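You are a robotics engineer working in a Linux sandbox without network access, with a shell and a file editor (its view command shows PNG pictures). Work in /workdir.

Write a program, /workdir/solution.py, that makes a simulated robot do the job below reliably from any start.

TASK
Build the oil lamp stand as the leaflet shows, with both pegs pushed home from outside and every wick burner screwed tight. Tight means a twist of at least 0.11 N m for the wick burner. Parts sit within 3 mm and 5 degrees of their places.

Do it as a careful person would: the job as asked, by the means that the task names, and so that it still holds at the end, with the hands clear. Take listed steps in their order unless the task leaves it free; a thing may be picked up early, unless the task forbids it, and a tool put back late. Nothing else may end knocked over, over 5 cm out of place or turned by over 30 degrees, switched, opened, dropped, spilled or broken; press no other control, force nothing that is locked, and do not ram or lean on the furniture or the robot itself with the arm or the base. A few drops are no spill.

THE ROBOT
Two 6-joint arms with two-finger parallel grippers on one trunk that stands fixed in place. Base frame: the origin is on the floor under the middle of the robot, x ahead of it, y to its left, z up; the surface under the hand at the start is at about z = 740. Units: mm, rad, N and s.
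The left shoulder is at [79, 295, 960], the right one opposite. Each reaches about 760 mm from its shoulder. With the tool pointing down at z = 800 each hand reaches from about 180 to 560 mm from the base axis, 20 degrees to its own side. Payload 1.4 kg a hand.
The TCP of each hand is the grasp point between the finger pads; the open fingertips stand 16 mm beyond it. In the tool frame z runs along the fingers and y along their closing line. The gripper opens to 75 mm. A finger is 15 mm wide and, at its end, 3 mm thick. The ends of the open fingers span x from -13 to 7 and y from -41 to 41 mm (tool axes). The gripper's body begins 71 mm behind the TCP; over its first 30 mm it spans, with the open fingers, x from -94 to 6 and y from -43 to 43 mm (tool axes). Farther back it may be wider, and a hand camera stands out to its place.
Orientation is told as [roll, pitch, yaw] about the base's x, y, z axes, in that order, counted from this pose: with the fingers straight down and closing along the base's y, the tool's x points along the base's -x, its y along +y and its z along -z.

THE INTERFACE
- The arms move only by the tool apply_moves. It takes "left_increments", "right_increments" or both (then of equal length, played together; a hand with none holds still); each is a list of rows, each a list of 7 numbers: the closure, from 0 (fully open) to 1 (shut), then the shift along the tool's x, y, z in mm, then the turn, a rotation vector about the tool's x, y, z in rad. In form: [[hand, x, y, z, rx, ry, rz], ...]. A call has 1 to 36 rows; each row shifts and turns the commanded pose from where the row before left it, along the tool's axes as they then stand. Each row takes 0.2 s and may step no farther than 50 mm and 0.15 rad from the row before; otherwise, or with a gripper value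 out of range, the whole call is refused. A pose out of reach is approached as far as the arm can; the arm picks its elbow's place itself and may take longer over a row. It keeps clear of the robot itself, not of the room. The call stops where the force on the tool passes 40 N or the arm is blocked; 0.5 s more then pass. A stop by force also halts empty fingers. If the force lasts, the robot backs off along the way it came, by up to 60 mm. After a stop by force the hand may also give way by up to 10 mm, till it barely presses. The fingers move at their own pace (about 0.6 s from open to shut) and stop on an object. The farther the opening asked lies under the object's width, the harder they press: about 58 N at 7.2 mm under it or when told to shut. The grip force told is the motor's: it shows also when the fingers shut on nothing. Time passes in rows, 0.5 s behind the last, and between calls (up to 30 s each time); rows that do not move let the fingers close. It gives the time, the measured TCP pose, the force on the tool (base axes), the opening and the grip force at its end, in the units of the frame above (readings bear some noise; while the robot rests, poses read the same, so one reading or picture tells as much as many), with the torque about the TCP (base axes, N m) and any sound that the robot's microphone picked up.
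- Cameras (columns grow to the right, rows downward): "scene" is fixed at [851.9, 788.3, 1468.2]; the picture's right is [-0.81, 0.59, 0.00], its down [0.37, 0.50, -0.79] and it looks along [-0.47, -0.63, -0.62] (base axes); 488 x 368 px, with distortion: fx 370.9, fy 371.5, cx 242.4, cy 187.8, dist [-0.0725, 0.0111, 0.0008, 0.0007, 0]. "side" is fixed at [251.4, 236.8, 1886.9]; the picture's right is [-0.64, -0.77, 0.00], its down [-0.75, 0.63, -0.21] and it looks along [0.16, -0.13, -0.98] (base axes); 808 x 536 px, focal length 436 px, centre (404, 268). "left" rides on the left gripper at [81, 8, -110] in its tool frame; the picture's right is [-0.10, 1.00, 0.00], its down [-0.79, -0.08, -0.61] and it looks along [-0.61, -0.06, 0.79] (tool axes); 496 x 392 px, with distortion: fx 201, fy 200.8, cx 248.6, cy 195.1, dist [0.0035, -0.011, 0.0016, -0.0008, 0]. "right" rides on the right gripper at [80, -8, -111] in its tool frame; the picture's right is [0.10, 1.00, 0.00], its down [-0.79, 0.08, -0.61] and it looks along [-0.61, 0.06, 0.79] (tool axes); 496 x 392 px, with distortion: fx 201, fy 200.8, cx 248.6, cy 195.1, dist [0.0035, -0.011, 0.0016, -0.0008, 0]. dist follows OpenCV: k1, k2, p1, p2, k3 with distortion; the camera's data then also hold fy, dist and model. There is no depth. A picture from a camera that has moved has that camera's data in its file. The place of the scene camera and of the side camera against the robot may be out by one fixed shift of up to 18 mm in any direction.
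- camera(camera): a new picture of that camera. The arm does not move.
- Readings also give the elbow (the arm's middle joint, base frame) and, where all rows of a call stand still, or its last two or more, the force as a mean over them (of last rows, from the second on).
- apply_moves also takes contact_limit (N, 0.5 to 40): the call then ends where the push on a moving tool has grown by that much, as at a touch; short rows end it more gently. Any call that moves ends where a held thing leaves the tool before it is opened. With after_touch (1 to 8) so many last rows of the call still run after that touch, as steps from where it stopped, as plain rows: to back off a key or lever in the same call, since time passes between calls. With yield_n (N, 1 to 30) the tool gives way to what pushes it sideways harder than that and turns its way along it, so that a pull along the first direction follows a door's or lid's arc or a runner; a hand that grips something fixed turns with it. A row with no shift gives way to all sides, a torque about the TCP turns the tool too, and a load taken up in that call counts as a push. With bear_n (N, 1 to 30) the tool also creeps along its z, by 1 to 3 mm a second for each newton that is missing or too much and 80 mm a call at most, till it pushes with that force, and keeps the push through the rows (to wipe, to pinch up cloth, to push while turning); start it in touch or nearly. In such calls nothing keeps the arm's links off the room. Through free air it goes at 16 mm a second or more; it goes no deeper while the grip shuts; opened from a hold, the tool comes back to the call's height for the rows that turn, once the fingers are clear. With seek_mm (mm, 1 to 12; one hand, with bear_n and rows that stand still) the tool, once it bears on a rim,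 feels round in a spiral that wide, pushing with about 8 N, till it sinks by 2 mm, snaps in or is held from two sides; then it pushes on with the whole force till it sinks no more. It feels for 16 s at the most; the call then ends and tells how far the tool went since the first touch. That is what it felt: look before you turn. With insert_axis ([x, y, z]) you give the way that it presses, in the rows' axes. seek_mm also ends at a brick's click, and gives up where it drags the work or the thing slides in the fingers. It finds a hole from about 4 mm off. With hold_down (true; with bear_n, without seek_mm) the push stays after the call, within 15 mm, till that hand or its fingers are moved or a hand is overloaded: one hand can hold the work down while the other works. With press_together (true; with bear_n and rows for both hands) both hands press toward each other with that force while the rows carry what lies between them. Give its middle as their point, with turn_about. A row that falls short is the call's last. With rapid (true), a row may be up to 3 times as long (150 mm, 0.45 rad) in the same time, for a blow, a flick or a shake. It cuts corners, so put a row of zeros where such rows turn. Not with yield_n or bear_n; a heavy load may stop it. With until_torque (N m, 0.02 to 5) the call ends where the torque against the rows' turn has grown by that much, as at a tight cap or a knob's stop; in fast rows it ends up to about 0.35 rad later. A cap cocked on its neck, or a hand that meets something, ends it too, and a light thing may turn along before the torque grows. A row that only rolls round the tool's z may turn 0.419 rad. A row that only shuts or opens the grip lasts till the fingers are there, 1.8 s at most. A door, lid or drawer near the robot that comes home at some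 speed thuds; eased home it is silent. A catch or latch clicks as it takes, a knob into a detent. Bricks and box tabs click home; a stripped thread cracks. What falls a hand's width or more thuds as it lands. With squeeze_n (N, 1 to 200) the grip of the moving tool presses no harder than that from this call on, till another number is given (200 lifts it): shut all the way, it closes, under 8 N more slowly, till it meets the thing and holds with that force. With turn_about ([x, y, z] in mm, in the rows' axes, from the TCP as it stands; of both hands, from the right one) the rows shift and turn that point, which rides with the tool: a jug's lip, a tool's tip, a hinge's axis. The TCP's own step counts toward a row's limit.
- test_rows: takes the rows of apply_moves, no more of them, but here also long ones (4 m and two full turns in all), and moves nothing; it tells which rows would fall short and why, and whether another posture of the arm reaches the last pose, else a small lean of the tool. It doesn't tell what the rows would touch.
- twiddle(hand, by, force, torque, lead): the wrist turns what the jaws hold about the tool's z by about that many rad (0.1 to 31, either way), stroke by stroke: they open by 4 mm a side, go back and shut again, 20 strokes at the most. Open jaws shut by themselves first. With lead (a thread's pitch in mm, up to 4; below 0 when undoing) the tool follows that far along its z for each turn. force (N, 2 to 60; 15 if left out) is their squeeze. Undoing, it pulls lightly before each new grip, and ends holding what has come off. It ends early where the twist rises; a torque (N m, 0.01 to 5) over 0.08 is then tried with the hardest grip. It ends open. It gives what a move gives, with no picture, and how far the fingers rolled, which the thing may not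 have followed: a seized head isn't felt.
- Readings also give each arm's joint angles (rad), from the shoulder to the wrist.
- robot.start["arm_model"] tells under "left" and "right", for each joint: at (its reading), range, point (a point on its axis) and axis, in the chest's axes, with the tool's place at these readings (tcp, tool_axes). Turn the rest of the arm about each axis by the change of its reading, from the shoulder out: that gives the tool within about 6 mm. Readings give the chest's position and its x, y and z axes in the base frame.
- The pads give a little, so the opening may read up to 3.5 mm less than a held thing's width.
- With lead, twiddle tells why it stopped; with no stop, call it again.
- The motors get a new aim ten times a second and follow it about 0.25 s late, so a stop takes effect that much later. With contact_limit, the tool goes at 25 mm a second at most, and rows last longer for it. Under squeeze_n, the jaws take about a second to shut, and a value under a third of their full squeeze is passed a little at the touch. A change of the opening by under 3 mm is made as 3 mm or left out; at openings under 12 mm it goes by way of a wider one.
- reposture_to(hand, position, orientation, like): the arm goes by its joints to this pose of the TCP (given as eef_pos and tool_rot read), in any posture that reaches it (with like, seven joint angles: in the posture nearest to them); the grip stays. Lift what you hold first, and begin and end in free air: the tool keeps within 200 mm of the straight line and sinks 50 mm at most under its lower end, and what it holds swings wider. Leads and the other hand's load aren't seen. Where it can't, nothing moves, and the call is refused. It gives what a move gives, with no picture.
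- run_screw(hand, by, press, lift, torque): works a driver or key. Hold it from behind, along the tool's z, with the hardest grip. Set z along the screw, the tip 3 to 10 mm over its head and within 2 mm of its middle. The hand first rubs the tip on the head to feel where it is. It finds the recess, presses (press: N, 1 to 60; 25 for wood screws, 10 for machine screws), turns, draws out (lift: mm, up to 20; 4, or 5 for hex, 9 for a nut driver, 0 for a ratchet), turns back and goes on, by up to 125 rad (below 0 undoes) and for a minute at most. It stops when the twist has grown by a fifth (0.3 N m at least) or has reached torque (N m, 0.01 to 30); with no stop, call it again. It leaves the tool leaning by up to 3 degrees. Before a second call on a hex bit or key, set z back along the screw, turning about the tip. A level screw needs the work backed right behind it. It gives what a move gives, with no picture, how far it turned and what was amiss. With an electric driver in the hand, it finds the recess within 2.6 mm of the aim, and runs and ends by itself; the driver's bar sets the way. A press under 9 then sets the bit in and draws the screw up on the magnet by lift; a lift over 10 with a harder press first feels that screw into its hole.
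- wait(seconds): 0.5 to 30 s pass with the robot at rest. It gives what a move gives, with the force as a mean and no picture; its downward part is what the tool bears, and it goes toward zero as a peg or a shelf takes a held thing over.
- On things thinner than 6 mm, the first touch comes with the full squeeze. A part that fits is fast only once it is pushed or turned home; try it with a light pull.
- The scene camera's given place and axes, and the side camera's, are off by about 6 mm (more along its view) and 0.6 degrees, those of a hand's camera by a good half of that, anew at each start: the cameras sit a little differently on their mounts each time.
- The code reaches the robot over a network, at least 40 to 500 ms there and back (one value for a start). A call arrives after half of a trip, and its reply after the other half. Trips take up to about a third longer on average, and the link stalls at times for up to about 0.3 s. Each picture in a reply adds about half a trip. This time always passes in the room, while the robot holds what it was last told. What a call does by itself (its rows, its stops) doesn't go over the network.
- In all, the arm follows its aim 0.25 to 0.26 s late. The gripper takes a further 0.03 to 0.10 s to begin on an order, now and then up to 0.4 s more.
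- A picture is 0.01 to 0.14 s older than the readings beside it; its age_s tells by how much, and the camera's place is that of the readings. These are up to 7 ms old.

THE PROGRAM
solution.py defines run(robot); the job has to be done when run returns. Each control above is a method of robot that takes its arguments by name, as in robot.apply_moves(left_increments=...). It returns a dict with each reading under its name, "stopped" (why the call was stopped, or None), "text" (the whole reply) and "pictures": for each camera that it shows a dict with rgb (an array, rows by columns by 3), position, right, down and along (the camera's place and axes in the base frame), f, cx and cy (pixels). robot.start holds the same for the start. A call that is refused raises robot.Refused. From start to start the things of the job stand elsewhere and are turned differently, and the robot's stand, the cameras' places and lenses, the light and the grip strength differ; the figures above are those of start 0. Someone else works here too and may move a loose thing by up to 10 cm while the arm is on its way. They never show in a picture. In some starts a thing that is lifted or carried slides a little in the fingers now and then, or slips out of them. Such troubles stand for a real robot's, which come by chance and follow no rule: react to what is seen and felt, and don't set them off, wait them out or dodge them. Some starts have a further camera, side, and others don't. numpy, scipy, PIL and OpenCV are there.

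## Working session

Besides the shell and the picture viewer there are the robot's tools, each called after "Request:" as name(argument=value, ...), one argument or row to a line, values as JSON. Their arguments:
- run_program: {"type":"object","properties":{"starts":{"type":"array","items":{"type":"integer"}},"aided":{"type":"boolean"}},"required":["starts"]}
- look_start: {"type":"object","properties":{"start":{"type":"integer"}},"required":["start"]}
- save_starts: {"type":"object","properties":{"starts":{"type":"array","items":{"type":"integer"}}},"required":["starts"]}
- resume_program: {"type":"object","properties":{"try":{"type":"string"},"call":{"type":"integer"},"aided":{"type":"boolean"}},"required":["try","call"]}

Start 0 reads:
clock: 0.0
left_eef_pos: [323.7, 226.1, 962.9]
left_tool_rot: [0.003, 0.004, -0.007]
left_force: [-1.0, 0.4, 0.7]
left_ft_torque: [0.03, 0.0, -0.01]
left_finger_gap: 75.0
left_finger_force: 0.1
left_joint angles: [0.237, 0.175, 0.0, 1.703, 1.267, 1.573, 0.23]
left_elbow: [123.9, 284.1, 1220.3]
right_eef_pos: [277.2, -434.6, 988.2]
right_tool_rot: [-0.002, 0.021, -0.01]
right_force: [0.2, 0.4, -0.1]
right_ft_torque: [0.03, 0.02, -0.04]
right_finger_gap: 75.0
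right_finger_force: 0.0
right_joint angles: [-0.471, 0.099, 0.0, 1.693, 1.367, 1.581, -0.461]
right_elbow: [100.8, -321.0, 1223.2]
chest position: [0.1, -0.1, 960.0]
chest axes: [[1.0, 0.0, 0.0], [0.0, 1.0, 0.0], [0.0, 0.0, 1.0]]
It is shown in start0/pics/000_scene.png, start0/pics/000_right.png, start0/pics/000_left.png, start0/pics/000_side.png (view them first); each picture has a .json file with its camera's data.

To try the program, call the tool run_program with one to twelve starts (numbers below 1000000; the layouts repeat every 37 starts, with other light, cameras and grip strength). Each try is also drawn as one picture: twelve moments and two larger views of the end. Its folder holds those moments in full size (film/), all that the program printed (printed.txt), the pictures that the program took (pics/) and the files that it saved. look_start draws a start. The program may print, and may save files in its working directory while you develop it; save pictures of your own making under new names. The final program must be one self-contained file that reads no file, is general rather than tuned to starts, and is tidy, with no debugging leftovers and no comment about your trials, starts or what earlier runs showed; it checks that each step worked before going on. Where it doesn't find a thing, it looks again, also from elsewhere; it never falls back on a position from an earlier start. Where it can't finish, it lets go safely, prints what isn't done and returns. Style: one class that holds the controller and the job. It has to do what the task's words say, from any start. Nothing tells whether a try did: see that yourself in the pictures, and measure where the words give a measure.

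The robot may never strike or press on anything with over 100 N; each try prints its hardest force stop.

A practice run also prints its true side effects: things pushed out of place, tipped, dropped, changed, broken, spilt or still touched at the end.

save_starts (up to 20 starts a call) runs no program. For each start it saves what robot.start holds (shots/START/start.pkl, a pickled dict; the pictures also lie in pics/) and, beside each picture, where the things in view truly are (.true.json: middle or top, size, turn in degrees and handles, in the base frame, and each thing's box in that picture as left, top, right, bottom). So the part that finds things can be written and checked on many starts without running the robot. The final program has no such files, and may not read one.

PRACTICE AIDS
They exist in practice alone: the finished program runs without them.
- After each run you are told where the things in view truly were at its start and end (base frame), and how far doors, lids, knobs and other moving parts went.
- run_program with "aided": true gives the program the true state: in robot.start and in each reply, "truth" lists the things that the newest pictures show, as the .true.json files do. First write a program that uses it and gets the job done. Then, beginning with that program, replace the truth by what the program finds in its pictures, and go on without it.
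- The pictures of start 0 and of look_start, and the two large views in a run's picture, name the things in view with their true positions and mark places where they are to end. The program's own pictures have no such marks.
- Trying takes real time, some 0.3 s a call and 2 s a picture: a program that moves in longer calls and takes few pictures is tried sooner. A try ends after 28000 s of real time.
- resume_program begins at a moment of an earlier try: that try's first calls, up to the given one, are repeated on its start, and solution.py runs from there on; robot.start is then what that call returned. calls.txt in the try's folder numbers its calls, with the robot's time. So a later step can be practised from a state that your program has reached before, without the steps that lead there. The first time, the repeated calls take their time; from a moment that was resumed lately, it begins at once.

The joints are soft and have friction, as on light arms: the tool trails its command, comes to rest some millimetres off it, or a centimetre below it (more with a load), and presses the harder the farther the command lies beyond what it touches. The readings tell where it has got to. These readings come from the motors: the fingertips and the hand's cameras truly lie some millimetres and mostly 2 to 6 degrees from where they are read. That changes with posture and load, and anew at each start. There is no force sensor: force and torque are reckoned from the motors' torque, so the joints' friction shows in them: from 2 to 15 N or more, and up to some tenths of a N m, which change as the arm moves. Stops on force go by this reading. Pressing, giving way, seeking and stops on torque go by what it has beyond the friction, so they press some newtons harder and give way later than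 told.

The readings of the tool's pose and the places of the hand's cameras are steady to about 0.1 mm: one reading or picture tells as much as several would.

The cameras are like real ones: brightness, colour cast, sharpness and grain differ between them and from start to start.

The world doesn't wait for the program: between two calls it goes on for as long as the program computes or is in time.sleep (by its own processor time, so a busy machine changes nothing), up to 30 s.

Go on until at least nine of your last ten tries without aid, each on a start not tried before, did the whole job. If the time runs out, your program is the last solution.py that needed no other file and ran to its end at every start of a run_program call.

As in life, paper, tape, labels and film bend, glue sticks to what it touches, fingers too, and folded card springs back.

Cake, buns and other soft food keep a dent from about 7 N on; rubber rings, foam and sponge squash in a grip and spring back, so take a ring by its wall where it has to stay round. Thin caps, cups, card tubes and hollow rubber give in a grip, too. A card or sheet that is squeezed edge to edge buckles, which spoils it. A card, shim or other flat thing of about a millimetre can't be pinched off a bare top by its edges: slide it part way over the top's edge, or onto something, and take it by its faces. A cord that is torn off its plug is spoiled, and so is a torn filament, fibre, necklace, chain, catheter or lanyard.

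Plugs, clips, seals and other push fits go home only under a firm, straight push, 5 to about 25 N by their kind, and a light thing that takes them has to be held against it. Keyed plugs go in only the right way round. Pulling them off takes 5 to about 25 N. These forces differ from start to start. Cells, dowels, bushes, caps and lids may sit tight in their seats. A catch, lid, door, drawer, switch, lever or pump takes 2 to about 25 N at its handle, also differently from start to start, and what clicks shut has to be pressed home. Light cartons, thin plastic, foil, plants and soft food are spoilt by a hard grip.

```bash
cd /workdir; ls -laR . | head -50; cat start0/pics/*.json; nproc; free -g; python3 -V
```

```text
.:
total 16
drwxr-xr-x  4 agent agent 4096 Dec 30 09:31 .
drwxr-xr-x 22 root  root  4096 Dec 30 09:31 ..
drwxr-xr-x  2 agent agent 4096 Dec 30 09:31 pics
drwxr-xr-x  3 agent agent 4096 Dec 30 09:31 start0

./pics:
total 8
drwxr-xr-x 2 agent agent 4096 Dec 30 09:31 .
drwxr-xr-x 4 agent agent 4096 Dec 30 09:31 ..

./start0:
total 12
drwxr-xr-x 3 agent agent 4096 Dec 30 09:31 .
drwxr-xr-x 4 agent agent 4096 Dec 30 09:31 ..
drwxr-xr-x 2 agent agent 4096 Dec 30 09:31 pics

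./start0/pics:
total 1424
drwxr-xr-x 2 agent agent   4096 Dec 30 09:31 .
drwxr-xr-x 3 agent agent   4096 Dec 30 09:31 ..
-rw-r--r-- 1 agent agent    275 Jan  1  1970 000_left.json
-rw-r--r-- 1 agent agent 263785 Jan  1  1970 000_left.png
-rw-r--r-- 1 agent agent    273 Jan  1  1970 000_right.json
-rw-r--r-- 1 agent agent 271955 Jan  1  1970 000_right.png
-rw-r--r-- 1 agent agent    274 Jan  1  1970 000_scene.json
-rw-r--r-- 1 agent agent 279306 Jan  1  1970 000_scene.png
-rw-r--r-- 1 agent agent    195 Jan  1  1970 000_side.json
-rw-r--r-- 1 agent agent 608778 Jan  1  1970 000_side.png
{"position": [243.3, 235.1, 1074.8], "right": [0.1057, 0.9944, 0.0039], "down": [0.7886, -0.0862, 0.6089], "along": [0.6058, -0.0613, -0.7932], "f": 201.0, "cx": 248.6, "cy": 195.1, "fy": 200.8, "dist": [0.0035, -0.011, 0.0016, -0.0008, 0], "model": "radial", "age_s": 0.087}{"position": [199.1, -441.6, 1100.6], "right": [-0.086, 0.9963, 0.0007], "down": [0.8008, 0.0687, 0.595], "along": [0.5928, 0.0517, -0.8036], "f": 201.0, "cx": 248.6, "cy": 195.1, "fy": 200.8, "dist": [0.0035, -0.011, 0.0016, -0.0008, 0], "model": "radial", "age_s": 0.095}{"position": [851.9, 788.3, 1468.2], "right": [-0.8054, 0.5927, 0.0], "down": [0.3667, 0.4983, -0.7856], "along": [-0.4656, -0.6328, -0.6187], "f": 370.9, "cx": 242.4, "cy": 187.8, "fy": 371.5, "dist": [-0.0725, 0.0111, 0.0008, 0.0007, 0], "model": "radial", "age_s": 0.099}{"position": [251.4, 236.8, 1886.9], "right": [-0.6428, -0.766, 0.0], "down": [-0.7497, 0.6291, -0.2054], "along": [0.1574, -0.132, -0.9787], "f": 436.3, "cx": 404.0, "cy": 268.0, "age_s": 0.096}2
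               total        used        free      shared  buff/cache   available
Mem:               3           0           3           0           0           3
Swap:              0           0           0
Python 3.13.15
```

View /workdir/start0/pics/000_scene.png

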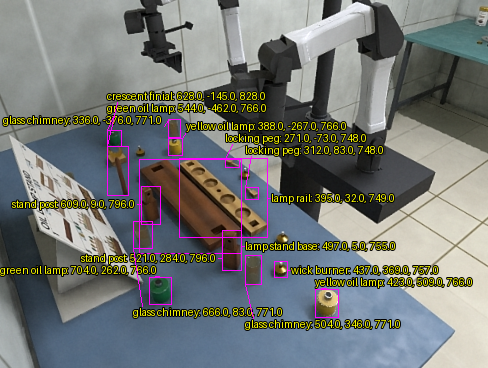

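View /workdir/start0/pics/000_right.png

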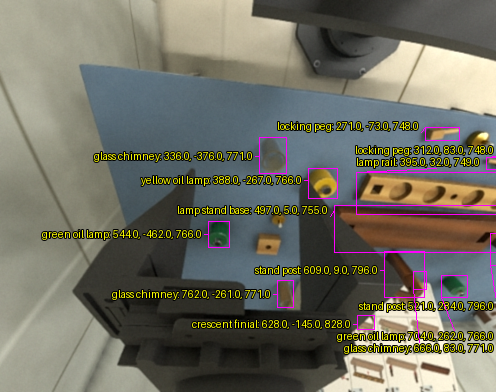

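View /workdir/start0/pics/000_left.png

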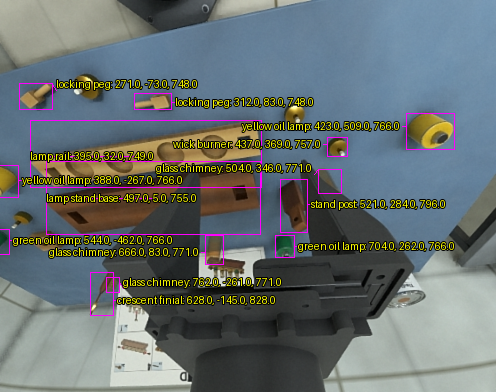

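View /workdir/start0/pics/000_side.png

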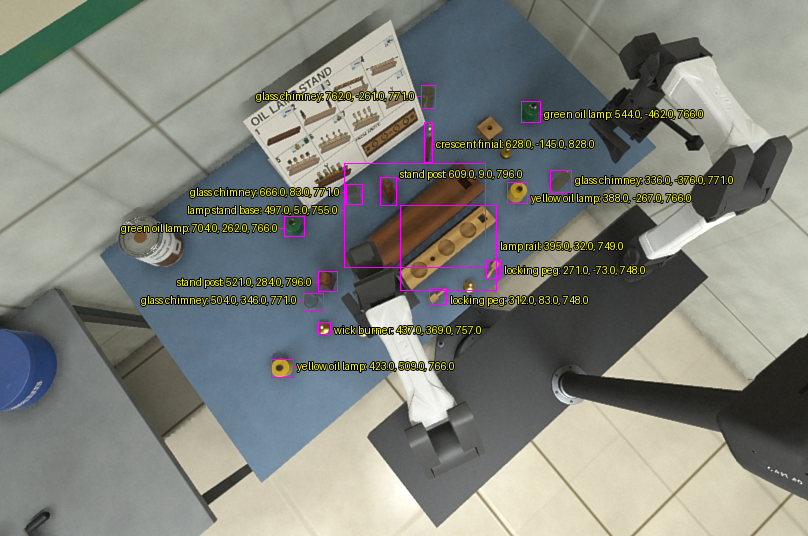

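Request:
save_starts(
  starts=[0,1,2,3,4,5,6,7,8,9,10,11,12,13,14,15,16,17,18,19],
)

```text
shots/0: start.pkl, pics/000_scene.true.json, pics/000_right.true.json, pics/000_left.true.json, pics/000_side.true.json
shots/1: start.pkl, pics/000_scene.true.json, pics/000_right.true.json, pics/000_left.true.json, pics/000_side.true.json
shots/2: start.pkl, pics/000_scene.true.json, pics/000_right.true.json, pics/000_left.true.json, pics/000_side.true.json
shots/3: start.pkl, pics/000_scene.true.json, pics/000_right.true.json, pics/000_left.true.json, pics/000_side.true.json
shots/4: start.pkl, pics/000_scene.true.json, pics/000_right.true.json, pics/000_left.true.json, pics/000_side.true.json
shots/5: start.pkl, pics/000_scene.true.json, pics/000_right.true.json, pics/000_left.true.json, pics/000_side.true.json
shots/6: start.pkl, pics/000_scene.true.json, pics/000_right.true.json, pics/000_left.true.json, pics/000_side.true.json
shots/7: start.pkl, pics/000_scene.true.json, pics/000_right.true.json, pics/000_left.true.json, pics/000_side.true.json
shots/8: start.pkl, pics/000_scene.true.json, pics/000_right.true.json, pics/000_left.true.json, pics/000_side.true.json
shots/9: start.pkl, pics/000_scene.true.json, pics/000_right.true.json, pics/000_left.true.json, pics/000_side.true.json
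shots/10: start.pkl, pics/000_scene.true.json, pics/000_right.true.json, pics/000_left.true.json, pics/000_side.true.json
shots/11: start.pkl, pics/000_scene.true.json, pics/000_right.true.json, pics/000_left.true.json, pics/000_side.true.json
shots/12: start.pkl, pics/000_scene.true.json, pics/000_right.true.json, pics/000_left.true.json, pics/000_side.true.json
shots/13: start.pkl, pics/000_scene.true.json, pics/000_right.true.json, pics/000_left.true.json, pics/000_side.true.json
shots/14: start.pkl, pics/000_scene.true.json, pics/000_right.true.json, pics/000_left.true.json, pics/000_side.true.json
shots/15: start.pkl, pics/000_scene.true.json, pics/000_right.true.json, pics/000_left.true.json, pics/000_side.true.json
shots/16: start.pkl, pics/000_scene.true.json, pics/000_right.true.json, pics/000_left.true.json, pics/000_side.true.json
shots/17: start.pkl, pics/000_scene.true.json, pics/000_right.true.json, pics/000_left.true.json, pics/000_side.true.json
shots/18: start.pkl, pics/000_scene.true.json, pics/000_right.true.json, pics/000_left.true.json, pics/000_side.true.json
shots/19: start.pkl, pics/000_scene.true.json, pics/000_right.true.json, pics/000_left.true.json, pics/000_side.true.json
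```

```bash
cd /workdir; ls -R shots/0; for f in shots/0/pics/*.true.json; do echo $f; cat $f; echo; done; python3 -c "
import pickle
d=pickle.load(open('shots/0/start.pkl','rb'))
for k,v in d.items():
    if k=='pictures':
        for c,p in v.items(): print(c,{a:(b.shape if hasattr(b,'shape') else b) for a,b in p.items()})
    else: print(k,repr(v))
"
```

```text
shots/0:
pics
start.pkl

shots/0/pics:
000_left.json
000_left.png
000_left.true.json
000_right.json
000_right.png
000_right.true.json
000_scene.json
000_scene.png
000_scene.true.json
000_side.json
000_side.png
000_side.true.json
shots/0/pics/000_left.true.json
{"time_s": 0.0, "things": [{"name": "lamp stand base", "centre": [497.0, 5.0, 755.0], "size": [420.0, 100.0, 30.0], "yaw": -89.0, "tilt": 0, "foot_top_z": [740.0, 770.0], "box": [46, 161, 260, 234]}, {"name": "lamp rail", "centre": [395.0, 32.0, 749.0], "size": [404.0, 56.0, 18.0], "yaw": -90.0, "tilt": 0, "foot_top_z": [740.0, 758.0], "box": [30, 120, 261, 187]}, {"name": "stand post", "centre": [521.0, 284.0, 796.0], "size": [24.0, 36.0, 112.0], "yaw": -147.0, "tilt": 0, "foot_top_z": [740.0, 852.0], "box": [280, 179, 307, 232]}, {"name": "locking peg", "centre": [312.0, 83.0, 748.0], "size": [16.0, 16.0, 52.0], "yaw": -91.0, "tilt": 90, "foot_top_z": [740.0, 756.0], "box": [134, 93, 171, 109]}, {"name": "stand post", "centre": [609.0, 9.0, 796.0], "size": [24.0, 36.0, 112.0], "yaw": 98.0, "tilt": 0, "foot_top_z": [740.0, 852.0]}, {"name": "locking peg", "centre": [271.0, -73.0, 748.0], "size": [16.0, 16.0, 52.0], "yaw": -74.0, "tilt": 90, "foot_top_z": [740.0, 756.0], "box": [19, 83, 52, 109]}, {"name": "green oil lamp", "centre": [704.0, 262.0, 766.0], "size": [44.0, 44.0, 52.0], "yaw": 98.0, "tilt": 0, "foot_top_z": [740.0, 793.0], "box": [275, 235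, 294, 257]}, {"name": "glass chimney", "centre": [666.0, 83.0, 771.0], "size": [38.0, 38.0, 62.0], "yaw": -68.0, "tilt": 0, "foot_top_z": [740.0, 802.0], "box": [205, 235, 223, 264]}, {"name": "yellow oil lamp", "centre": [423.0, 509.0, 766.0], "size": [44.0, 44.0, 52.0], "yaw": -106.0, "tilt": 0, "foot_top_z": [740.0, 793.0], "box": [406, 113, 454, 149]}, {"name": "glass chimney", "centre": [504.0, 346.0, 771.0], "size": [38.0, 38.0, 62.0], "yaw": -164.0, "tilt": 0, "foot_top_z": [740.0, 802.0], "box": [318, 169, 341, 193]}, {"name": "yellow oil lamp", "centre": [388.0, -267.0, 766.0], "size": [44.0, 44.0, 52.0], "yaw": -166.0, "tilt": 0, "foot_top_z": [740.0, 793.0], "box": [-20, 165, 18, 197]}, {"name": "glass chimney", "centre": [336.0, -376.0, 771.0], "size": [38.0, 38.0, 62.0], "yaw": -166.0, "tilt": 0, "foot_top_z": [740.0, 802.0]}, {"name": "green oil lamp", "centre": [544.0, -462.0, 766.0], "size": [44.0, 44.0, 52.0], "yaw": 144.0, "tilt": 0, "foot_top_z": [740.0, 793.0], "box": [-20, 229, 9, 254]}, {"name": "glass chimney", "centre": [762.0, -261.0, 771.0], "size": [38.0, 38.0, 62.0], "yaw": 171.0, "tilt": 0, "foot_top_z": [740.0, 802.0], "box": [106, 277, 119, 292]}, {"name": "crescent finial", "centre": [628.0, -145.0, 828.0], "size": [44.0, 14.0, 177.0], "yaw": 138.0, "tilt": 0, "foot_top_z": [740.0, 917.0], "box": [90, 272, 113, 315]}, {"name": "wick burner", "centre": [437.0, 369.0, 757.0], "size": [30.0, 30.0, 35.0], "yaw": 83.0, "tilt": 0, "foot_top_z": [740.0, 775.0], "box": [327, 137, 347, 156]}]}
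shots/0/pics/000_right.true.json
{"time_s": 0.0, "things": [{"name": "lamp stand base", "centre": [497.0, 5.0, 755.0], "size": [420.0, 100.0, 30.0], "yaw": -89.0, "tilt": 0, "foot_top_z": [740.0, 770.0], "box": [334, 205, 510, 252]}, {"name": "lamp rail", "centre": [395.0, 32.0, 749.0], "size": [404.0, 56.0, 18.0], "yaw": -90.0, "tilt": 0, "foot_top_z": [740.0, 758.0], "box": [356, 172, 516, 214]}, {"name": "stand post", "centre": [521.0, 284.0, 796.0], "size": [24.0, 36.0, 112.0], "yaw": -147.0, "tilt": 0, "foot_top_z": [740.0, 852.0], "box": [490, 233, 515, 265]}, {"name": "locking peg", "centre": [312.0, 83.0, 748.0], "size": [16.0, 16.0, 52.0], "yaw": -91.0, "tilt": 90, "foot_top_z": [740.0, 756.0], "box": [486, 157, 514, 169]}, {"name": "stand post", "centre": [609.0, 9.0, 796.0], "size": [24.0, 36.0, 112.0], "yaw": 98.0, "tilt": 0, "foot_top_z": [740.0, 852.0], "box": [384, 251, 424, 297]}, {"name": "locking peg", "centre": [271.0, -73.0, 748.0], "size": [16.0, 16.0, 52.0], "yaw": -74.0, "tilt": 90, "foot_top_z": [740.0, 756.0], "box": [425, 127, 459, 140]}, {"name": "green oil lamp", "centre": [704.0, 262.0, 766.0], "size": [44.0, 44.0, 52.0], "yaw": 98.0, "tilt": 0, "foot_top_z": [740.0, 793.0], "box": [441, 275, 467, 297]}, {"name": "glass chimney", "centre": [666.0, 83.0, 771.0], "size": [38.0, 38.0, 62.0], "yaw": -68.0, "tilt": 0, "foot_top_z": [740.0, 802.0], "box": [413, 271, 426, 289]}, {"name": "yellow oil lamp", "centre": [423.0, 509.0, 766.0], "size": [44.0, 44.0, 52.0], "yaw": -106.0, "tilt": 0, "foot_top_z": [740.0, 793.0]}, {"name": "glass chimney", "centre": [504.0, 346.0, 771.0], "size": [38.0, 38.0, 62.0], "yaw": -164.0, "tilt": 0, "foot_top_z": [740.0, 802.0]}, {"name": "yellow oil lamp", "centre": [388.0, -267.0, 766.0], "size": [44.0, 44.0, 52.0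], "yaw": -166.0, "tilt": 0, "foot_top_z": [740.0, 793.0], "box": [308, 168, 337, 198]}, {"name": "glass chimney", "centre": [336.0, -376.0, 771.0], "size": [38.0, 38.0, 62.0], "yaw": -166.0, "tilt": 0, "foot_top_z": [740.0, 802.0], "box": [259, 137, 286, 173]}, {"name": "green oil lamp", "centre": [544.0, -462.0, 766.0], "size": [44.0, 44.0, 52.0], "yaw": 144.0, "tilt": 0, "foot_top_z": [740.0, 793.0], "box": [208, 221, 229, 247]}, {"name": "glass chimney", "centre": [762.0, -261.0, 771.0], "size": [38.0, 38.0, 62.0], "yaw": 171.0, "tilt": 0, "foot_top_z": [740.0, 802.0], "box": [277, 280, 293, 307]}, {"name": "crescent finial", "centre": [628.0, -145.0, 828.0], "size": [44.0, 14.0, 177.0], "yaw": 138.0, "tilt": 0, "foot_top_z": [740.0, 917.0], "box": [357, 315, 374, 329]}, {"name": "wick burner", "centre": [437.0, 369.0, 757.0], "size": [30.0, 30.0, 35.0], "yaw": 83.0, "tilt": 0, "foot_top_z": [740.0, 775.0]}]}
shots/0/pics/000_scene.true.json
{"time_s": 0.0, "things": [{"name": "lamp stand base", "centre": [497.0, 5.0, 755.0], "size": [420.0, 100.0, 30.0], "yaw": -89.0, "tilt": 0, "foot_top_z": [740.0, 770.0], "box": [139, 159, 241, 253]}, {"name": "lamp rail", "centre": [395.0, 32.0, 749.0], "size": [404.0, 56.0, 18.0], "yaw": -90.0, "tilt": 0, "foot_top_z": [740.0, 758.0], "box": [179, 158, 267, 237]}, {"name": "stand post", "centre": [521.0, 284.0, 796.0], "size": [24.0, 36.0, 112.0], "yaw": -147.0, "tilt": 0, "foot_top_z": [740.0, 852.0], "box": [222, 230, 241, 270]}, {"name": "locking peg", "centre": [312.0, 83.0, 748.0], "size": [16.0, 16.0, 52.0], "yaw": -91.0, "tilt": 90, "foot_top_z": [740.0, 756.0], "box": [245, 187, 258, 199]}, {"name": "stand post", "centre": [609.0, 9.0, 796.0], "size": [24.0, 36.0, 112.0], "yaw": 98.0, "tilt": 0, "foot_top_z": [740.0, 852.0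], "box": [141, 186, 160, 224]}, {"name": "locking peg", "centre": [271.0, -73.0, 748.0], "size": [16.0, 16.0, 52.0], "yaw": -74.0, "tilt": 90, "foot_top_z": [740.0, 756.0], "box": [225, 159, 239, 167]}, {"name": "green oil lamp", "centre": [704.0, 262.0, 766.0], "size": [44.0, 44.0, 52.0], "yaw": 98.0, "tilt": 0, "foot_top_z": [740.0, 793.0], "box": [149, 277, 171, 304]}, {"name": "glass chimney", "centre": [666.0, 83.0, 771.0], "size": [38.0, 38.0, 62.0], "yaw": -68.0, "tilt": 0, "foot_top_z": [740.0, 802.0], "box": [133, 221, 152, 248]}, {"name": "yellow oil lamp", "centre": [423.0, 509.0, 766.0], "size": [44.0, 44.0, 52.0], "yaw": -106.0, "tilt": 0, "foot_top_z": [740.0, 793.0], "box": [315, 289, 338, 317]}, {"name": "glass chimney", "centre": [504.0, 346.0, 771.0], "size": [38.0, 38.0, 62.0], "yaw": -164.0, "tilt": 0, "foot_top_z": [740.0, 802.0], "box": [245, 255, 261, 284]}, {"name": "yellow oil lamp", "centre": [388.0, -267.0, 766.0], "size": [44.0, 44.0, 52.0], "yaw": -166.0, "tilt": 0, "foot_top_z": [740.0, 793.0], "box": [168, 138, 182, 155]}, {"name": "glass chimney", "centre": [336.0, -376.0, 771.0], "size": [38.0, 38.0, 62.0], "yaw": -166.0, "tilt": 0, "foot_top_z": [740.0, 802.0], "box": [168, 119, 180, 137]}, {"name": "green oil lamp", "centre": [544.0, -462.0, 766.0], "size": [44.0, 44.0, 52.0], "yaw": 144.0, "tilt": 0, "foot_top_z": [740.0, 793.0], "box": [107, 130, 121, 146]}, {"name": "glass chimney", "centre": [762.0, -261.0, 771.0], "size": [38.0, 38.0, 62.0], "yaw": 171.0, "tilt": 0, "foot_top_z": [740.0, 802.0]}, {"name": "crescent finial", "centre": [628.0, -145.0, 828.0], "size": [44.0, 14.0, 177.0], "yaw": 138.0, "tilt": 0, "foot_top_z": [740.0, 917.0], "box": [107, 146, 128, 195]}, {"name": "wick burner", "centre": [437.0, 369.0, 757.0], "size":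 [30.0, 30.0, 35.0], "yaw": 83.0, "tilt": 0, "foot_top_z": [740.0, 775.0], "box": [274, 261, 287, 277]}]}
shots/0/pics/000_side.true.json
{"time_s": 0.0, "things": [{"name": "lamp stand base", "centre": [497.0, 5.0, 755.0], "size": [420.0, 100.0, 30.0], "yaw": -89.0, "tilt": 0, "foot_top_z": [740.0, 770.0], "box": [344, 163, 485, 267]}, {"name": "lamp rail", "centre": [395.0, 32.0, 749.0], "size": [404.0, 56.0, 18.0], "yaw": -90.0, "tilt": 0, "foot_top_z": [740.0, 758.0], "box": [400, 205, 496, 290]}, {"name": "stand post", "centre": [521.0, 284.0, 796.0], "size": [24.0, 36.0, 112.0], "yaw": -147.0, "tilt": 0, "foot_top_z": [740.0, 852.0], "box": [318, 271, 337, 291]}, {"name": "locking peg", "centre": [312.0, 83.0, 748.0], "size": [16.0, 16.0, 52.0], "yaw": -91.0, "tilt": 90, "foot_top_z": [740.0, 756.0], "box": [429, 288, 446, 304]}, {"name": "stand post", "centre": [609.0, 9.0, 796.0], "size": [24.0, 36.0, 112.0], "yaw": 98.0, "tilt": 0, "foot_top_z": [740.0, 852.0], "box": [380, 177, 396, 205]}, {"name": "locking peg", "centre": [271.0, -73.0, 748.0], "size": [16.0, 16.0, 52.0], "yaw": -74.0, "tilt": 90, "foot_top_z": [740.0, 756.0], "box": [486, 260, 500, 278]}, {"name": "green oil lamp", "centre": [704.0, 262.0, 766.0], "size": [44.0, 44.0, 52.0], "yaw": 98.0, "tilt": 0, "foot_top_z": [740.0, 793.0], "box": [284, 216, 304, 236]}, {"name": "glass chimney", "centre": [666.0, 83.0, 771.0], "size": [38.0, 38.0, 62.0], "yaw": -68.0, "tilt": 0, "foot_top_z": [740.0, 802.0], "box": [346, 184, 362, 204]}, {"name": "yellow oil lamp", "centre": [423.0, 509.0, 766.0], "size": [44.0, 44.0, 52.0], "yaw": -106.0, "tilt": 0, "foot_top_z": [740.0, 793.0], "box": [271, 359, 293, 377]}, {"name": "glass chimney", "centre": [504.0, 346.0, 771.0], "size": [38.0, 38.0, 62.0], "yaw": -164.0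, "tilt": 0, "foot_top_z": [740.0, 802.0], "box": [303, 293, 323, 311]}, {"name": "yellow oil lamp", "centre": [388.0, -267.0, 766.0], "size": [44.0, 44.0, 52.0], "yaw": -166.0, "tilt": 0, "foot_top_z": [740.0, 793.0], "box": [507, 182, 527, 203]}, {"name": "glass chimney", "centre": [336.0, -376.0, 771.0], "size": [38.0, 38.0, 62.0], "yaw": -166.0, "tilt": 0, "foot_top_z": [740.0, 802.0], "box": [550, 170, 571, 192]}, {"name": "green oil lamp", "centre": [544.0, -462.0, 766.0], "size": [44.0, 44.0, 52.0], "yaw": 144.0, "tilt": 0, "foot_top_z": [740.0, 793.0], "box": [521, 101, 540, 122]}, {"name": "glass chimney", "centre": [762.0, -261.0, 771.0], "size": [38.0, 38.0, 62.0], "yaw": 171.0, "tilt": 0, "foot_top_z": [740.0, 802.0], "box": [421, 85, 435, 108]}, {"name": "crescent finial", "centre": [628.0, -145.0, 828.0], "size": [44.0, 14.0, 177.0], "yaw": 138.0, "tilt": 0, "foot_top_z": [740.0, 917.0], "box": [424, 122, 432, 162]}, {"name": "wick burner", "centre": [437.0, 369.0, 757.0], "size": [30.0, 30.0, 35.0], "yaw": 83.0, "tilt": 0, "foot_top_z": [740.0, 775.0], "box": [318, 322, 330, 334]}]}
stopped None
text 'clock: 0.0\nleft_eef_pos: [323.7, 226.1, 962.9]\nleft_tool_rot: [0.003, 0.004, -0.007]\nleft_force: [-1.0, 0.4, 0.7]\nleft_ft_torque: [0.03, 0.0, -0.01]\nleft_finger_gap: 75.0\nleft_finger_force: 0.1\nleft_joint angles: [0.237, 0.175, 0.0, 1.703, 1.267, 1.573, 0.23]\nleft_elbow: [123.9, 284.1, 1220.3]\nright_eef_pos: [277.2, -434.6, 988.2]\nright_tool_rot: [-0.002, 0.021, -0.01]\nright_force: [0.2, 0.4, -0.1]\nright_ft_torque: [0.03, 0.02, -0.04]\nright_finger_gap: 75.0\nright_finger_force: 0.0\nright_joint angles: [-0.471, 0.099, 0.0, 1.693, 1.367, 1.581, -0.461]\nright_elbow: [100.8, -321.0, 1223.2]\nchest position: [0.1, -0.1, 960.0]\nchest axes: [[1.0, 0.0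, 0.0], [0.0, 1.0, 0.0], [0.0, 0.0, 1.0]]'
clock 0.0
left_eef_pos [323.7, 226.1, 962.9]
left_tool_rot [0.003, 0.004, -0.007]
left_force [-1.0, 0.4, 0.7]
left_ft_torque [0.03, 0.0, -0.01]
left_finger_gap 75.0
left_finger_force 0.1
left_joint angles [0.237, 0.175, 0.0, 1.703, 1.267, 1.573, 0.23]
left_elbow [123.9, 284.1, 1220.3]
right_eef_pos [277.2, -434.6, 988.2]
right_tool_rot [-0.002, 0.021, -0.01]
right_force [0.2, 0.4, -0.1]
right_ft_torque [0.03, 0.02, -0.04]
right_finger_gap 75.0
right_finger_force 0.0
right_joint angles [-0.471, 0.099, 0.0, 1.693, 1.367, 1.581, -0.461]
right_elbow [100.8, -321.0, 1223.2]
chest position [0.1, -0.1, 960.0]
chest axes [[1.0, 0.0, 0.0], [0.0, 1.0, 0.0], [0.0, 0.0, 1.0]]
scene {'position': (3,), 'right': (3,), 'down': (3,), 'along': (3,), 'f': 370.9, 'cx': 242.4, 'cy': 187.8, 'fy': 371.5, 'dist': (5,), 'model': 'radial', 'age_s': 0.099, 'rgb': (368, 488, 3)}
right {'position': (3,), 'right': (3,), 'down': (3,), 'along': (3,), 'f': 201.0, 'cx': 248.6, 'cy': 195.1, 'fy': 200.8, 'dist': (5,), 'model': 'radial', 'age_s': 0.095, 'rgb': (392, 496, 3)}
left {'position': (3,), 'right': (3,), 'down': (3,), 'along': (3,), 'f': 201.0, 'cx': 248.6, 'cy': 195.1, 'fy': 200.8, 'dist': (5,), 'model': 'radial', 'age_s': 0.087, 'rgb': (392, 496, 3)}
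side {'position': (3,), 'right': (3,), 'down': (3,), 'along': (3,), 'f': 436.3, 'cx': 404.0, 'cy': 268.0, 'age_s': 0.096, 'rgb': (536, 808, 3)}
arm_model {'left': {'at': [0.23754, 0.17436, 0.0, 1.70327, 1.26798, 1.57341, 0.23073], 'range': [[-2.58309, 3.01942], [-1.53589, 2.05949], [0.0, 0.0], [0.03491, 3.05433], [-1.53589, 1.53589], [0.03491, 3.10669], [-2.05949, 2.05949]], 'point': [[60.0, 300.0, -40.9], [79.4, 295.3, 0.0], [79.4, 295.3, 0.0], [124.0, 284.5, 260.0], [368.6, 225.2, 243.2], [406.7, 216.0, 169.0], [368.2, 225.5, 133.9]], 'axis': [[0.0, 0.0, -1.0], [0.2354, 0.9719, 0.0], [0.0, 0.0, 0.0], [0.2354, 0.9719, 0.0], [0.2354, 0.9719, 0.0], [0.9719, -0.2354, -0.0041], [0.0034, -0.0034, 1.0]], 'slides': [False, False, False, False, False, False, False], 'tcp': [323.7, 226.2, 3.0], 'tool_axes': [[-1.0, 0.0068, 0.0034], [0.0068, 1.0, 0.0034], [-0.0034, 0.0034, -1.0]]}, 'right': {'at': [-0.47072, 0.09913, 0.0, 1.69262, 1.36729, 1.58197, -0.46024], 'range': [[-2.58309, 3.01942], [-1.53589, 2.05949], [0.0, 0.0], [0.03491, 3.05433], [-1.53589, 1.53589], [0.03491, 3.10669], [-2.05949, 2.05949]], 'point': [[60.0, -300.0, -40.9], [77.8, -309.0, 0.0], [77.8, -309.0, 0.0], [101.1, -320.9, 262.7], [325.9, -435.3, 267.5], [359.9, -452.6, 192.9], [324.0, -434.8, 158.3]], 'axis': [[0.0, 0.0, 1.0], [0.4535, 0.8912, 0.0], [0.0, 0.0, 0.0], [0.4535, 0.8912, 0.0], [0.4535, 0.8912, 0.0], [-0.8911, 0.4535, 0.0175], [-0.0207, -0.002, -0.9998]], 'slides': [False, False, False, False, False, False, False], 'tcp': [277.3, -434.6, 28.2], 'tool_axes': [[-0.9997, 0.0104, 0.0207], [0.0103, 0.9999, -0.0023], [-0.0207, -0.002, -0.9998]]}}
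```

```bash
cd /workdir; mkdir -p v; cat > mont.py <<'E'
import sys,cv2,numpy as np
def mont(files,out,cols=2,scale=1.0,crop=None):
    ims=[]
    for f in files:
        im=cv2.imread(f) if isinstance(f,str) else f
        if crop: im=im[crop[1]:crop[3],crop[0]:crop[2]]
        if scale!=1: im=cv2.resize(im,None,fx=scale,fy=scale,interpolation=cv2.INTER_CUBIC if scale>1 else cv2.INTER_AREA)
        ims.append(im)
    h=max(i.shape[0] for i in ims); w=max(i.shape[1] for i in ims)
    rows=(len(ims)+cols-1)//cols
    M=np.zeros((rows*h,cols*w,3),np.uint8)
    for k,i in enumerate(ims):
        M[(k//cols)*h:(k//cols)*h+i.shape[0],(k%cols)*w:(k%cols)*w+i.shape[1]]=i
    cv2.imwrite(out,M)
if __name__=='__main__':
    mont(sys.argv[4:],sys.argv[1],int(sys.argv[2]),float(sys.argv[3]))
E
python3 -c "
from mont import *
mont(['shots/0/pics/000_side.png'],'v/a.png',1,6,(230,10,440,220))
mont(['shots/0/pics/000_left.png'],'v/b.png',1,3)
mont(['shots/%d/pics/000_scene.png'%i for i in range(9)],'v/c.png',3,1)
"
```

```text
(no output)
```

View /workdir/v/a.png

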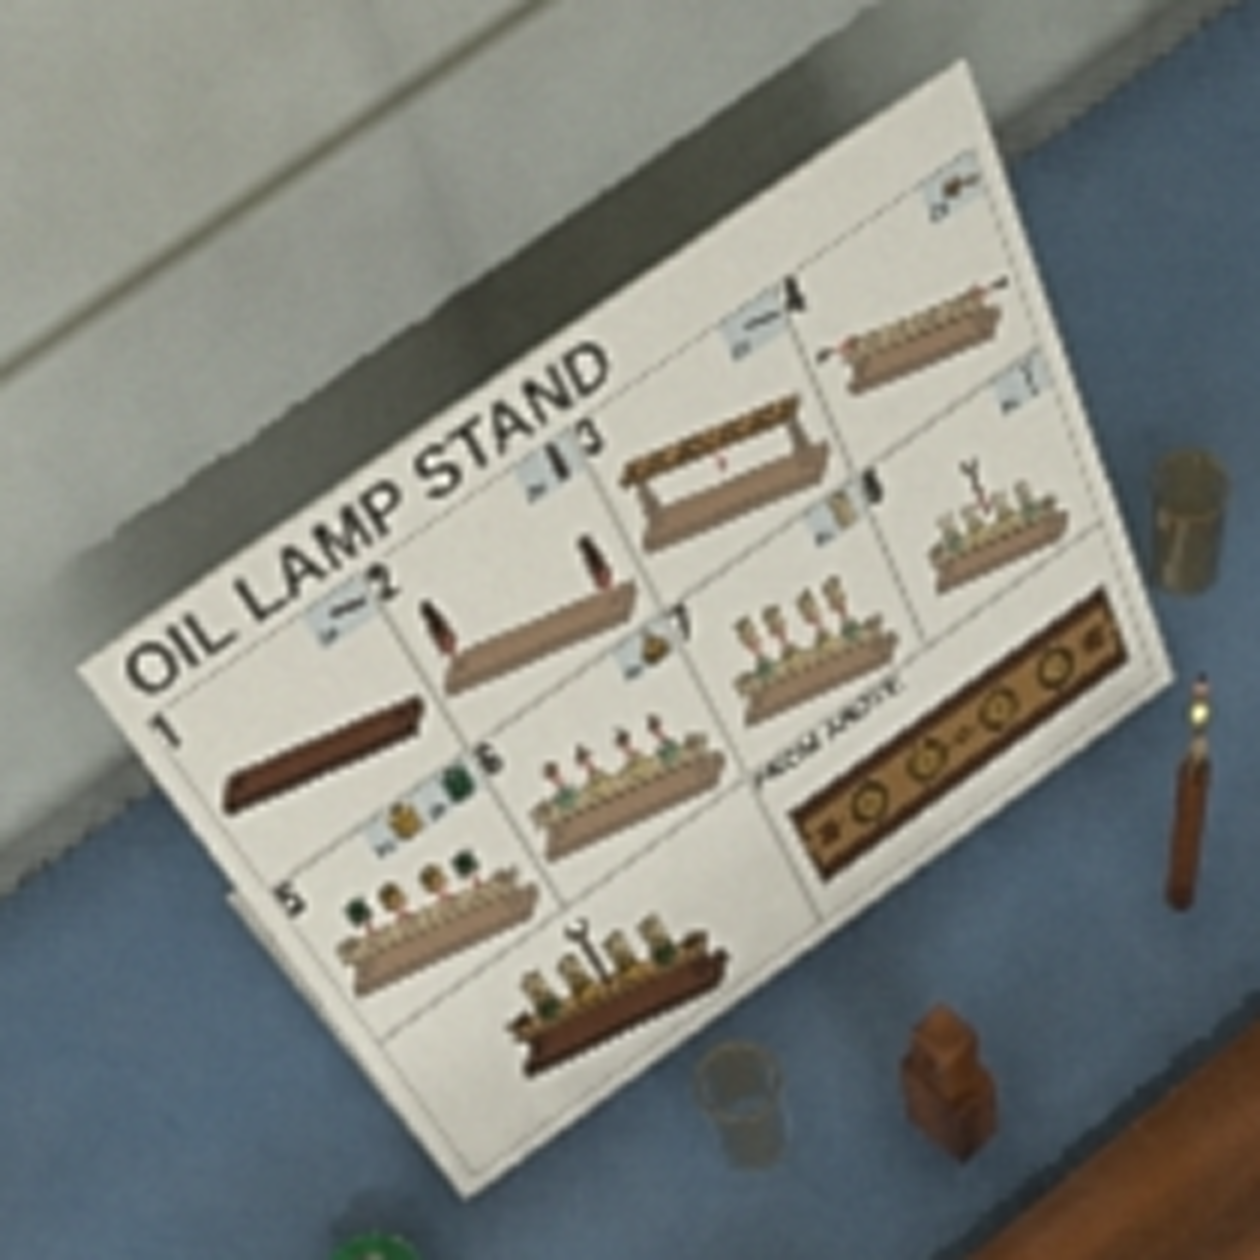

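View /workdir/v/b.png

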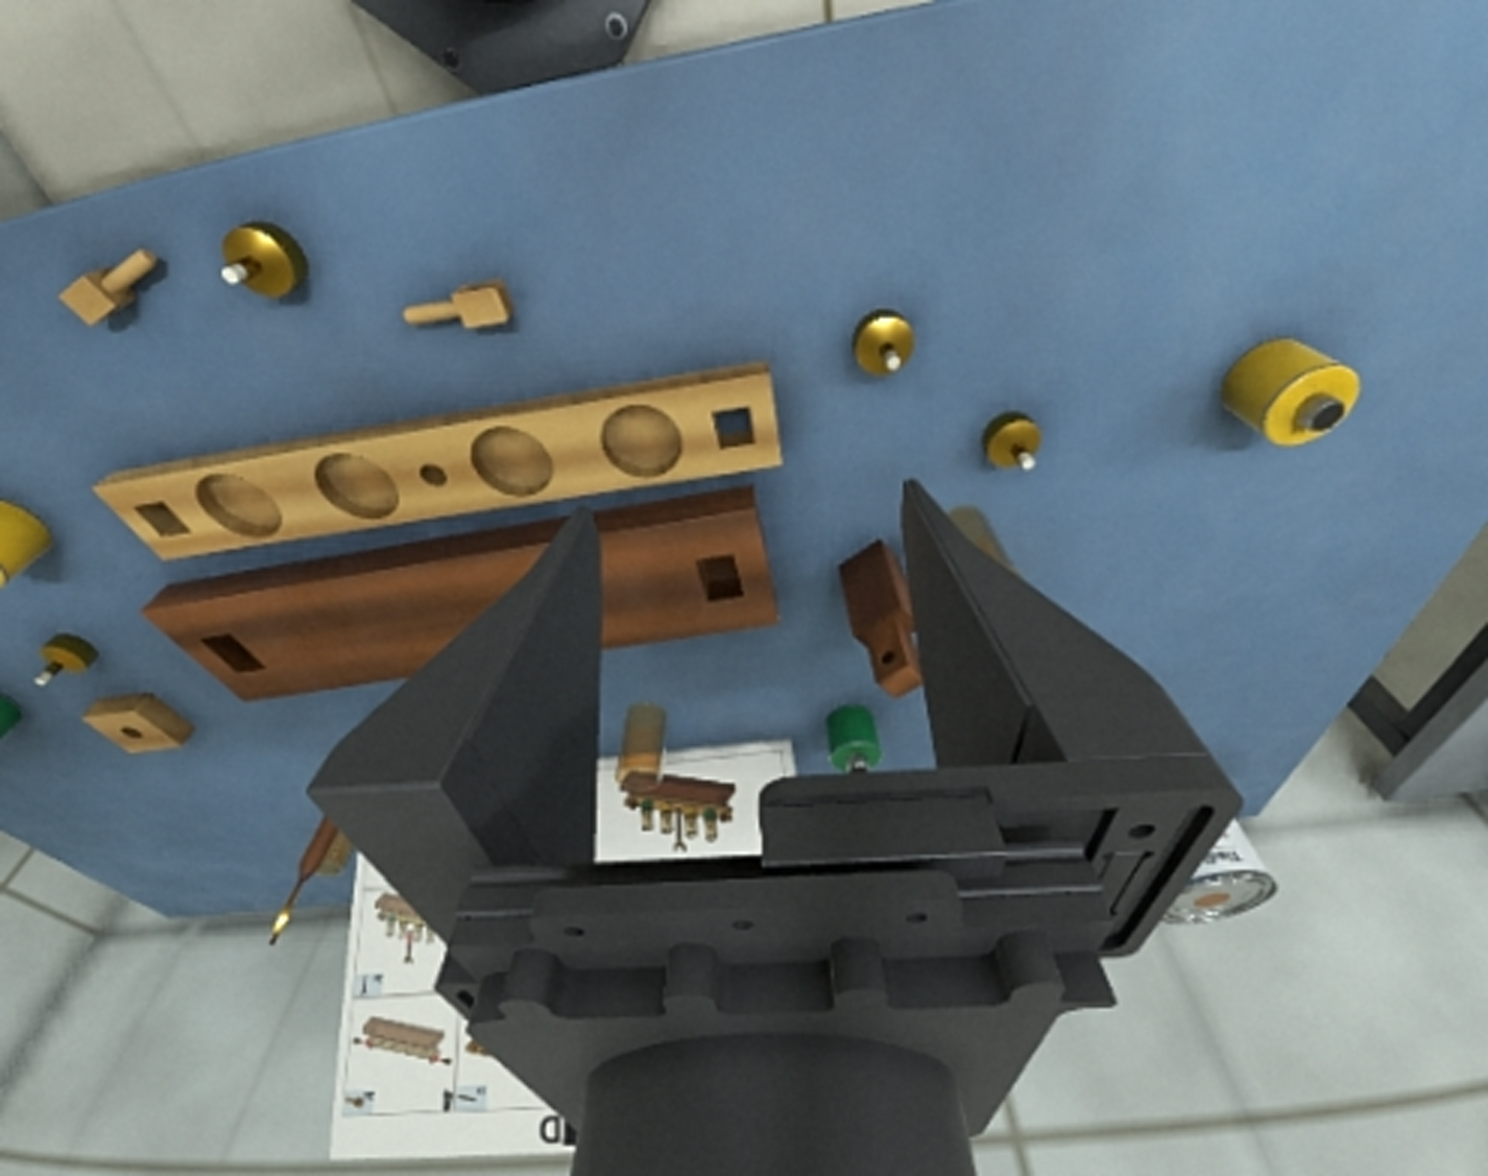

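View /workdir/v/c.png

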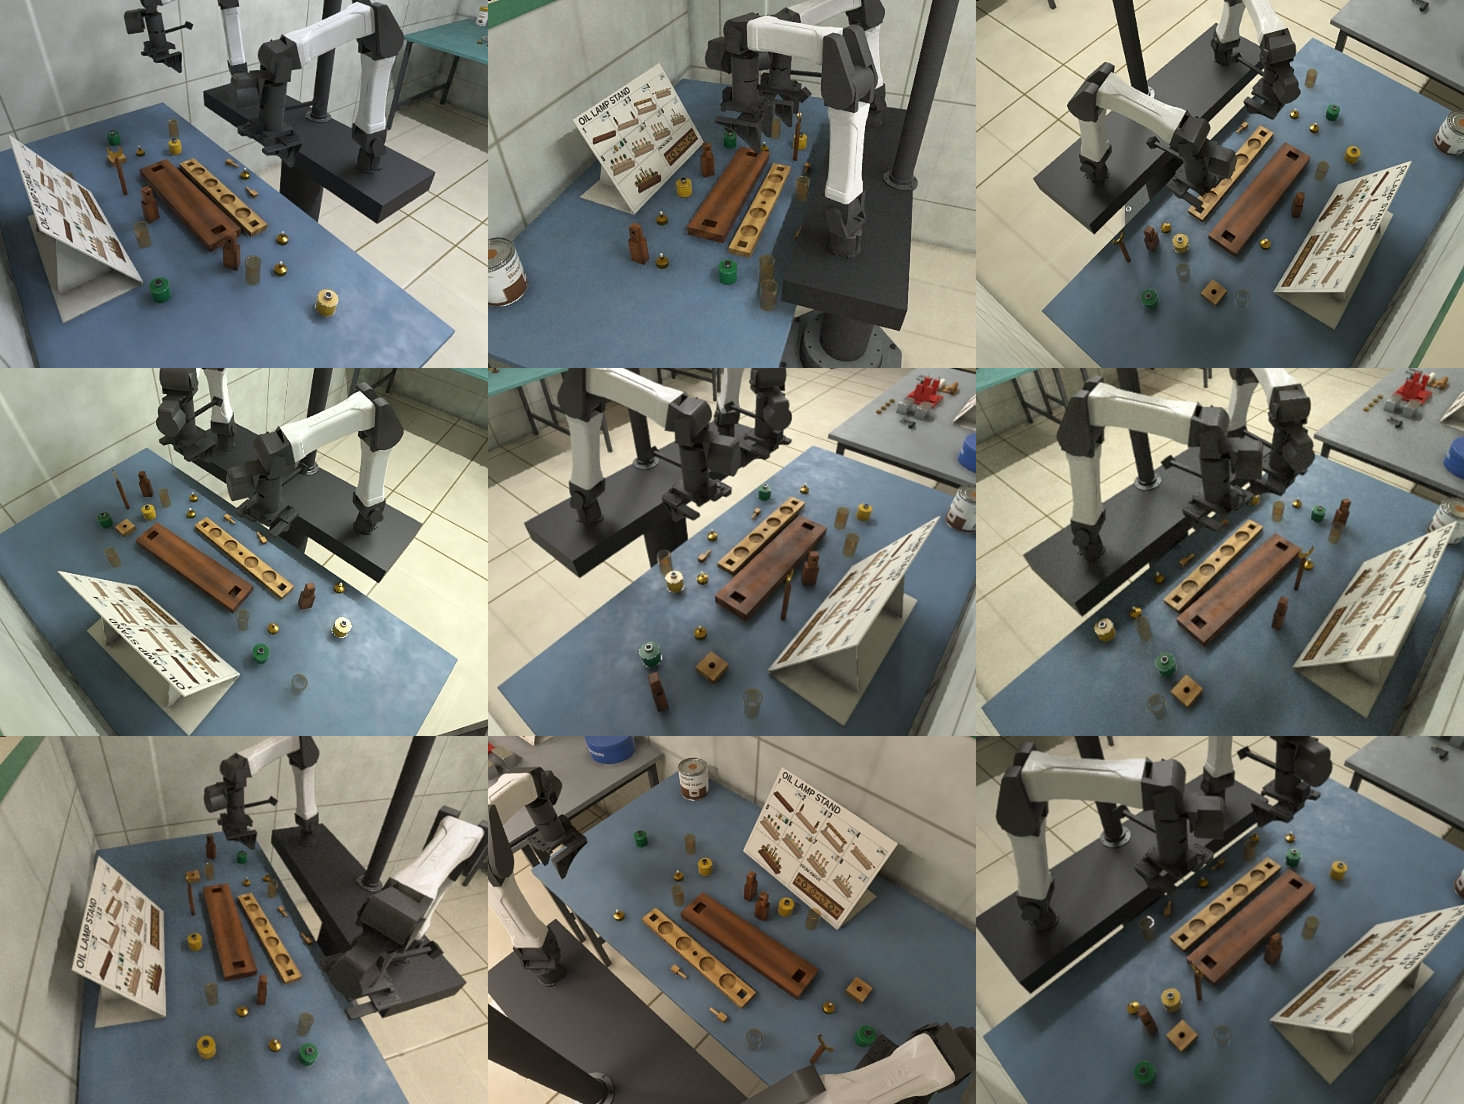

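Request:
save_starts(
  starts=[20,21,22,23,24,25,26,27,28,29,30,31,32,33,34,35,36],
)

```text
shots/20: start.pkl, pics/000_scene.true.json, pics/000_right.true.json, pics/000_left.true.json, pics/000_side.true.json
shots/21: start.pkl, pics/000_scene.true.json, pics/000_right.true.json, pics/000_left.true.json, pics/000_side.true.json
shots/22: start.pkl, pics/000_scene.true.json, pics/000_right.true.json, pics/000_left.true.json, pics/000_side.true.json
shots/23: start.pkl, pics/000_scene.true.json, pics/000_right.true.json, pics/000_left.true.json, pics/000_side.true.json
shots/24: start.pkl, pics/000_scene.true.json, pics/000_right.true.json, pics/000_left.true.json, pics/000_side.true.json
shots/25: start.pkl, pics/000_scene.true.json, pics/000_right.true.json, pics/000_left.true.json, pics/000_side.true.json
shots/26: start.pkl, pics/000_scene.true.json, pics/000_right.true.json, pics/000_left.true.json, pics/000_side.true.json
shots/27: start.pkl, pics/000_scene.true.json, pics/000_right.true.json, pics/000_left.true.json, pics/000_side.true.json
shots/28: start.pkl, pics/000_scene.true.json, pics/000_right.true.json, pics/000_left.true.json, pics/000_side.true.json
shots/29: start.pkl, pics/000_scene.true.json, pics/000_right.true.json, pics/000_left.true.json, pics/000_side.true.json
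shots/30: start.pkl, pics/000_scene.true.json, pics/000_right.true.json, pics/000_left.true.json, pics/000_side.true.json
shots/31: start.pkl, pics/000_scene.true.json, pics/000_right.true.json, pics/000_left.true.json, pics/000_side.true.json
shots/32: start.pkl, pics/000_scene.true.json, pics/000_right.true.json, pics/000_left.true.json, pics/000_side.true.json
shots/33: start.pkl, pics/000_scene.true.json, pics/000_right.true.json, pics/000_left.true.json, pics/000_side.true.json
shots/34: start.pkl, pics/000_scene.true.json, pics/000_right.true.json, pics/000_left.true.json, pics/000_side.true.json
shots/35: start.pkl, pics/000_scene.true.json, pics/000_right.true.json, pics/000_left.true.json, pics/000_side.true.json
shots/36: start.pkl, pics/000_scene.true.json, pics/000_right.true.json, pics/000_left.true.json, pics/000_side.true.json
```

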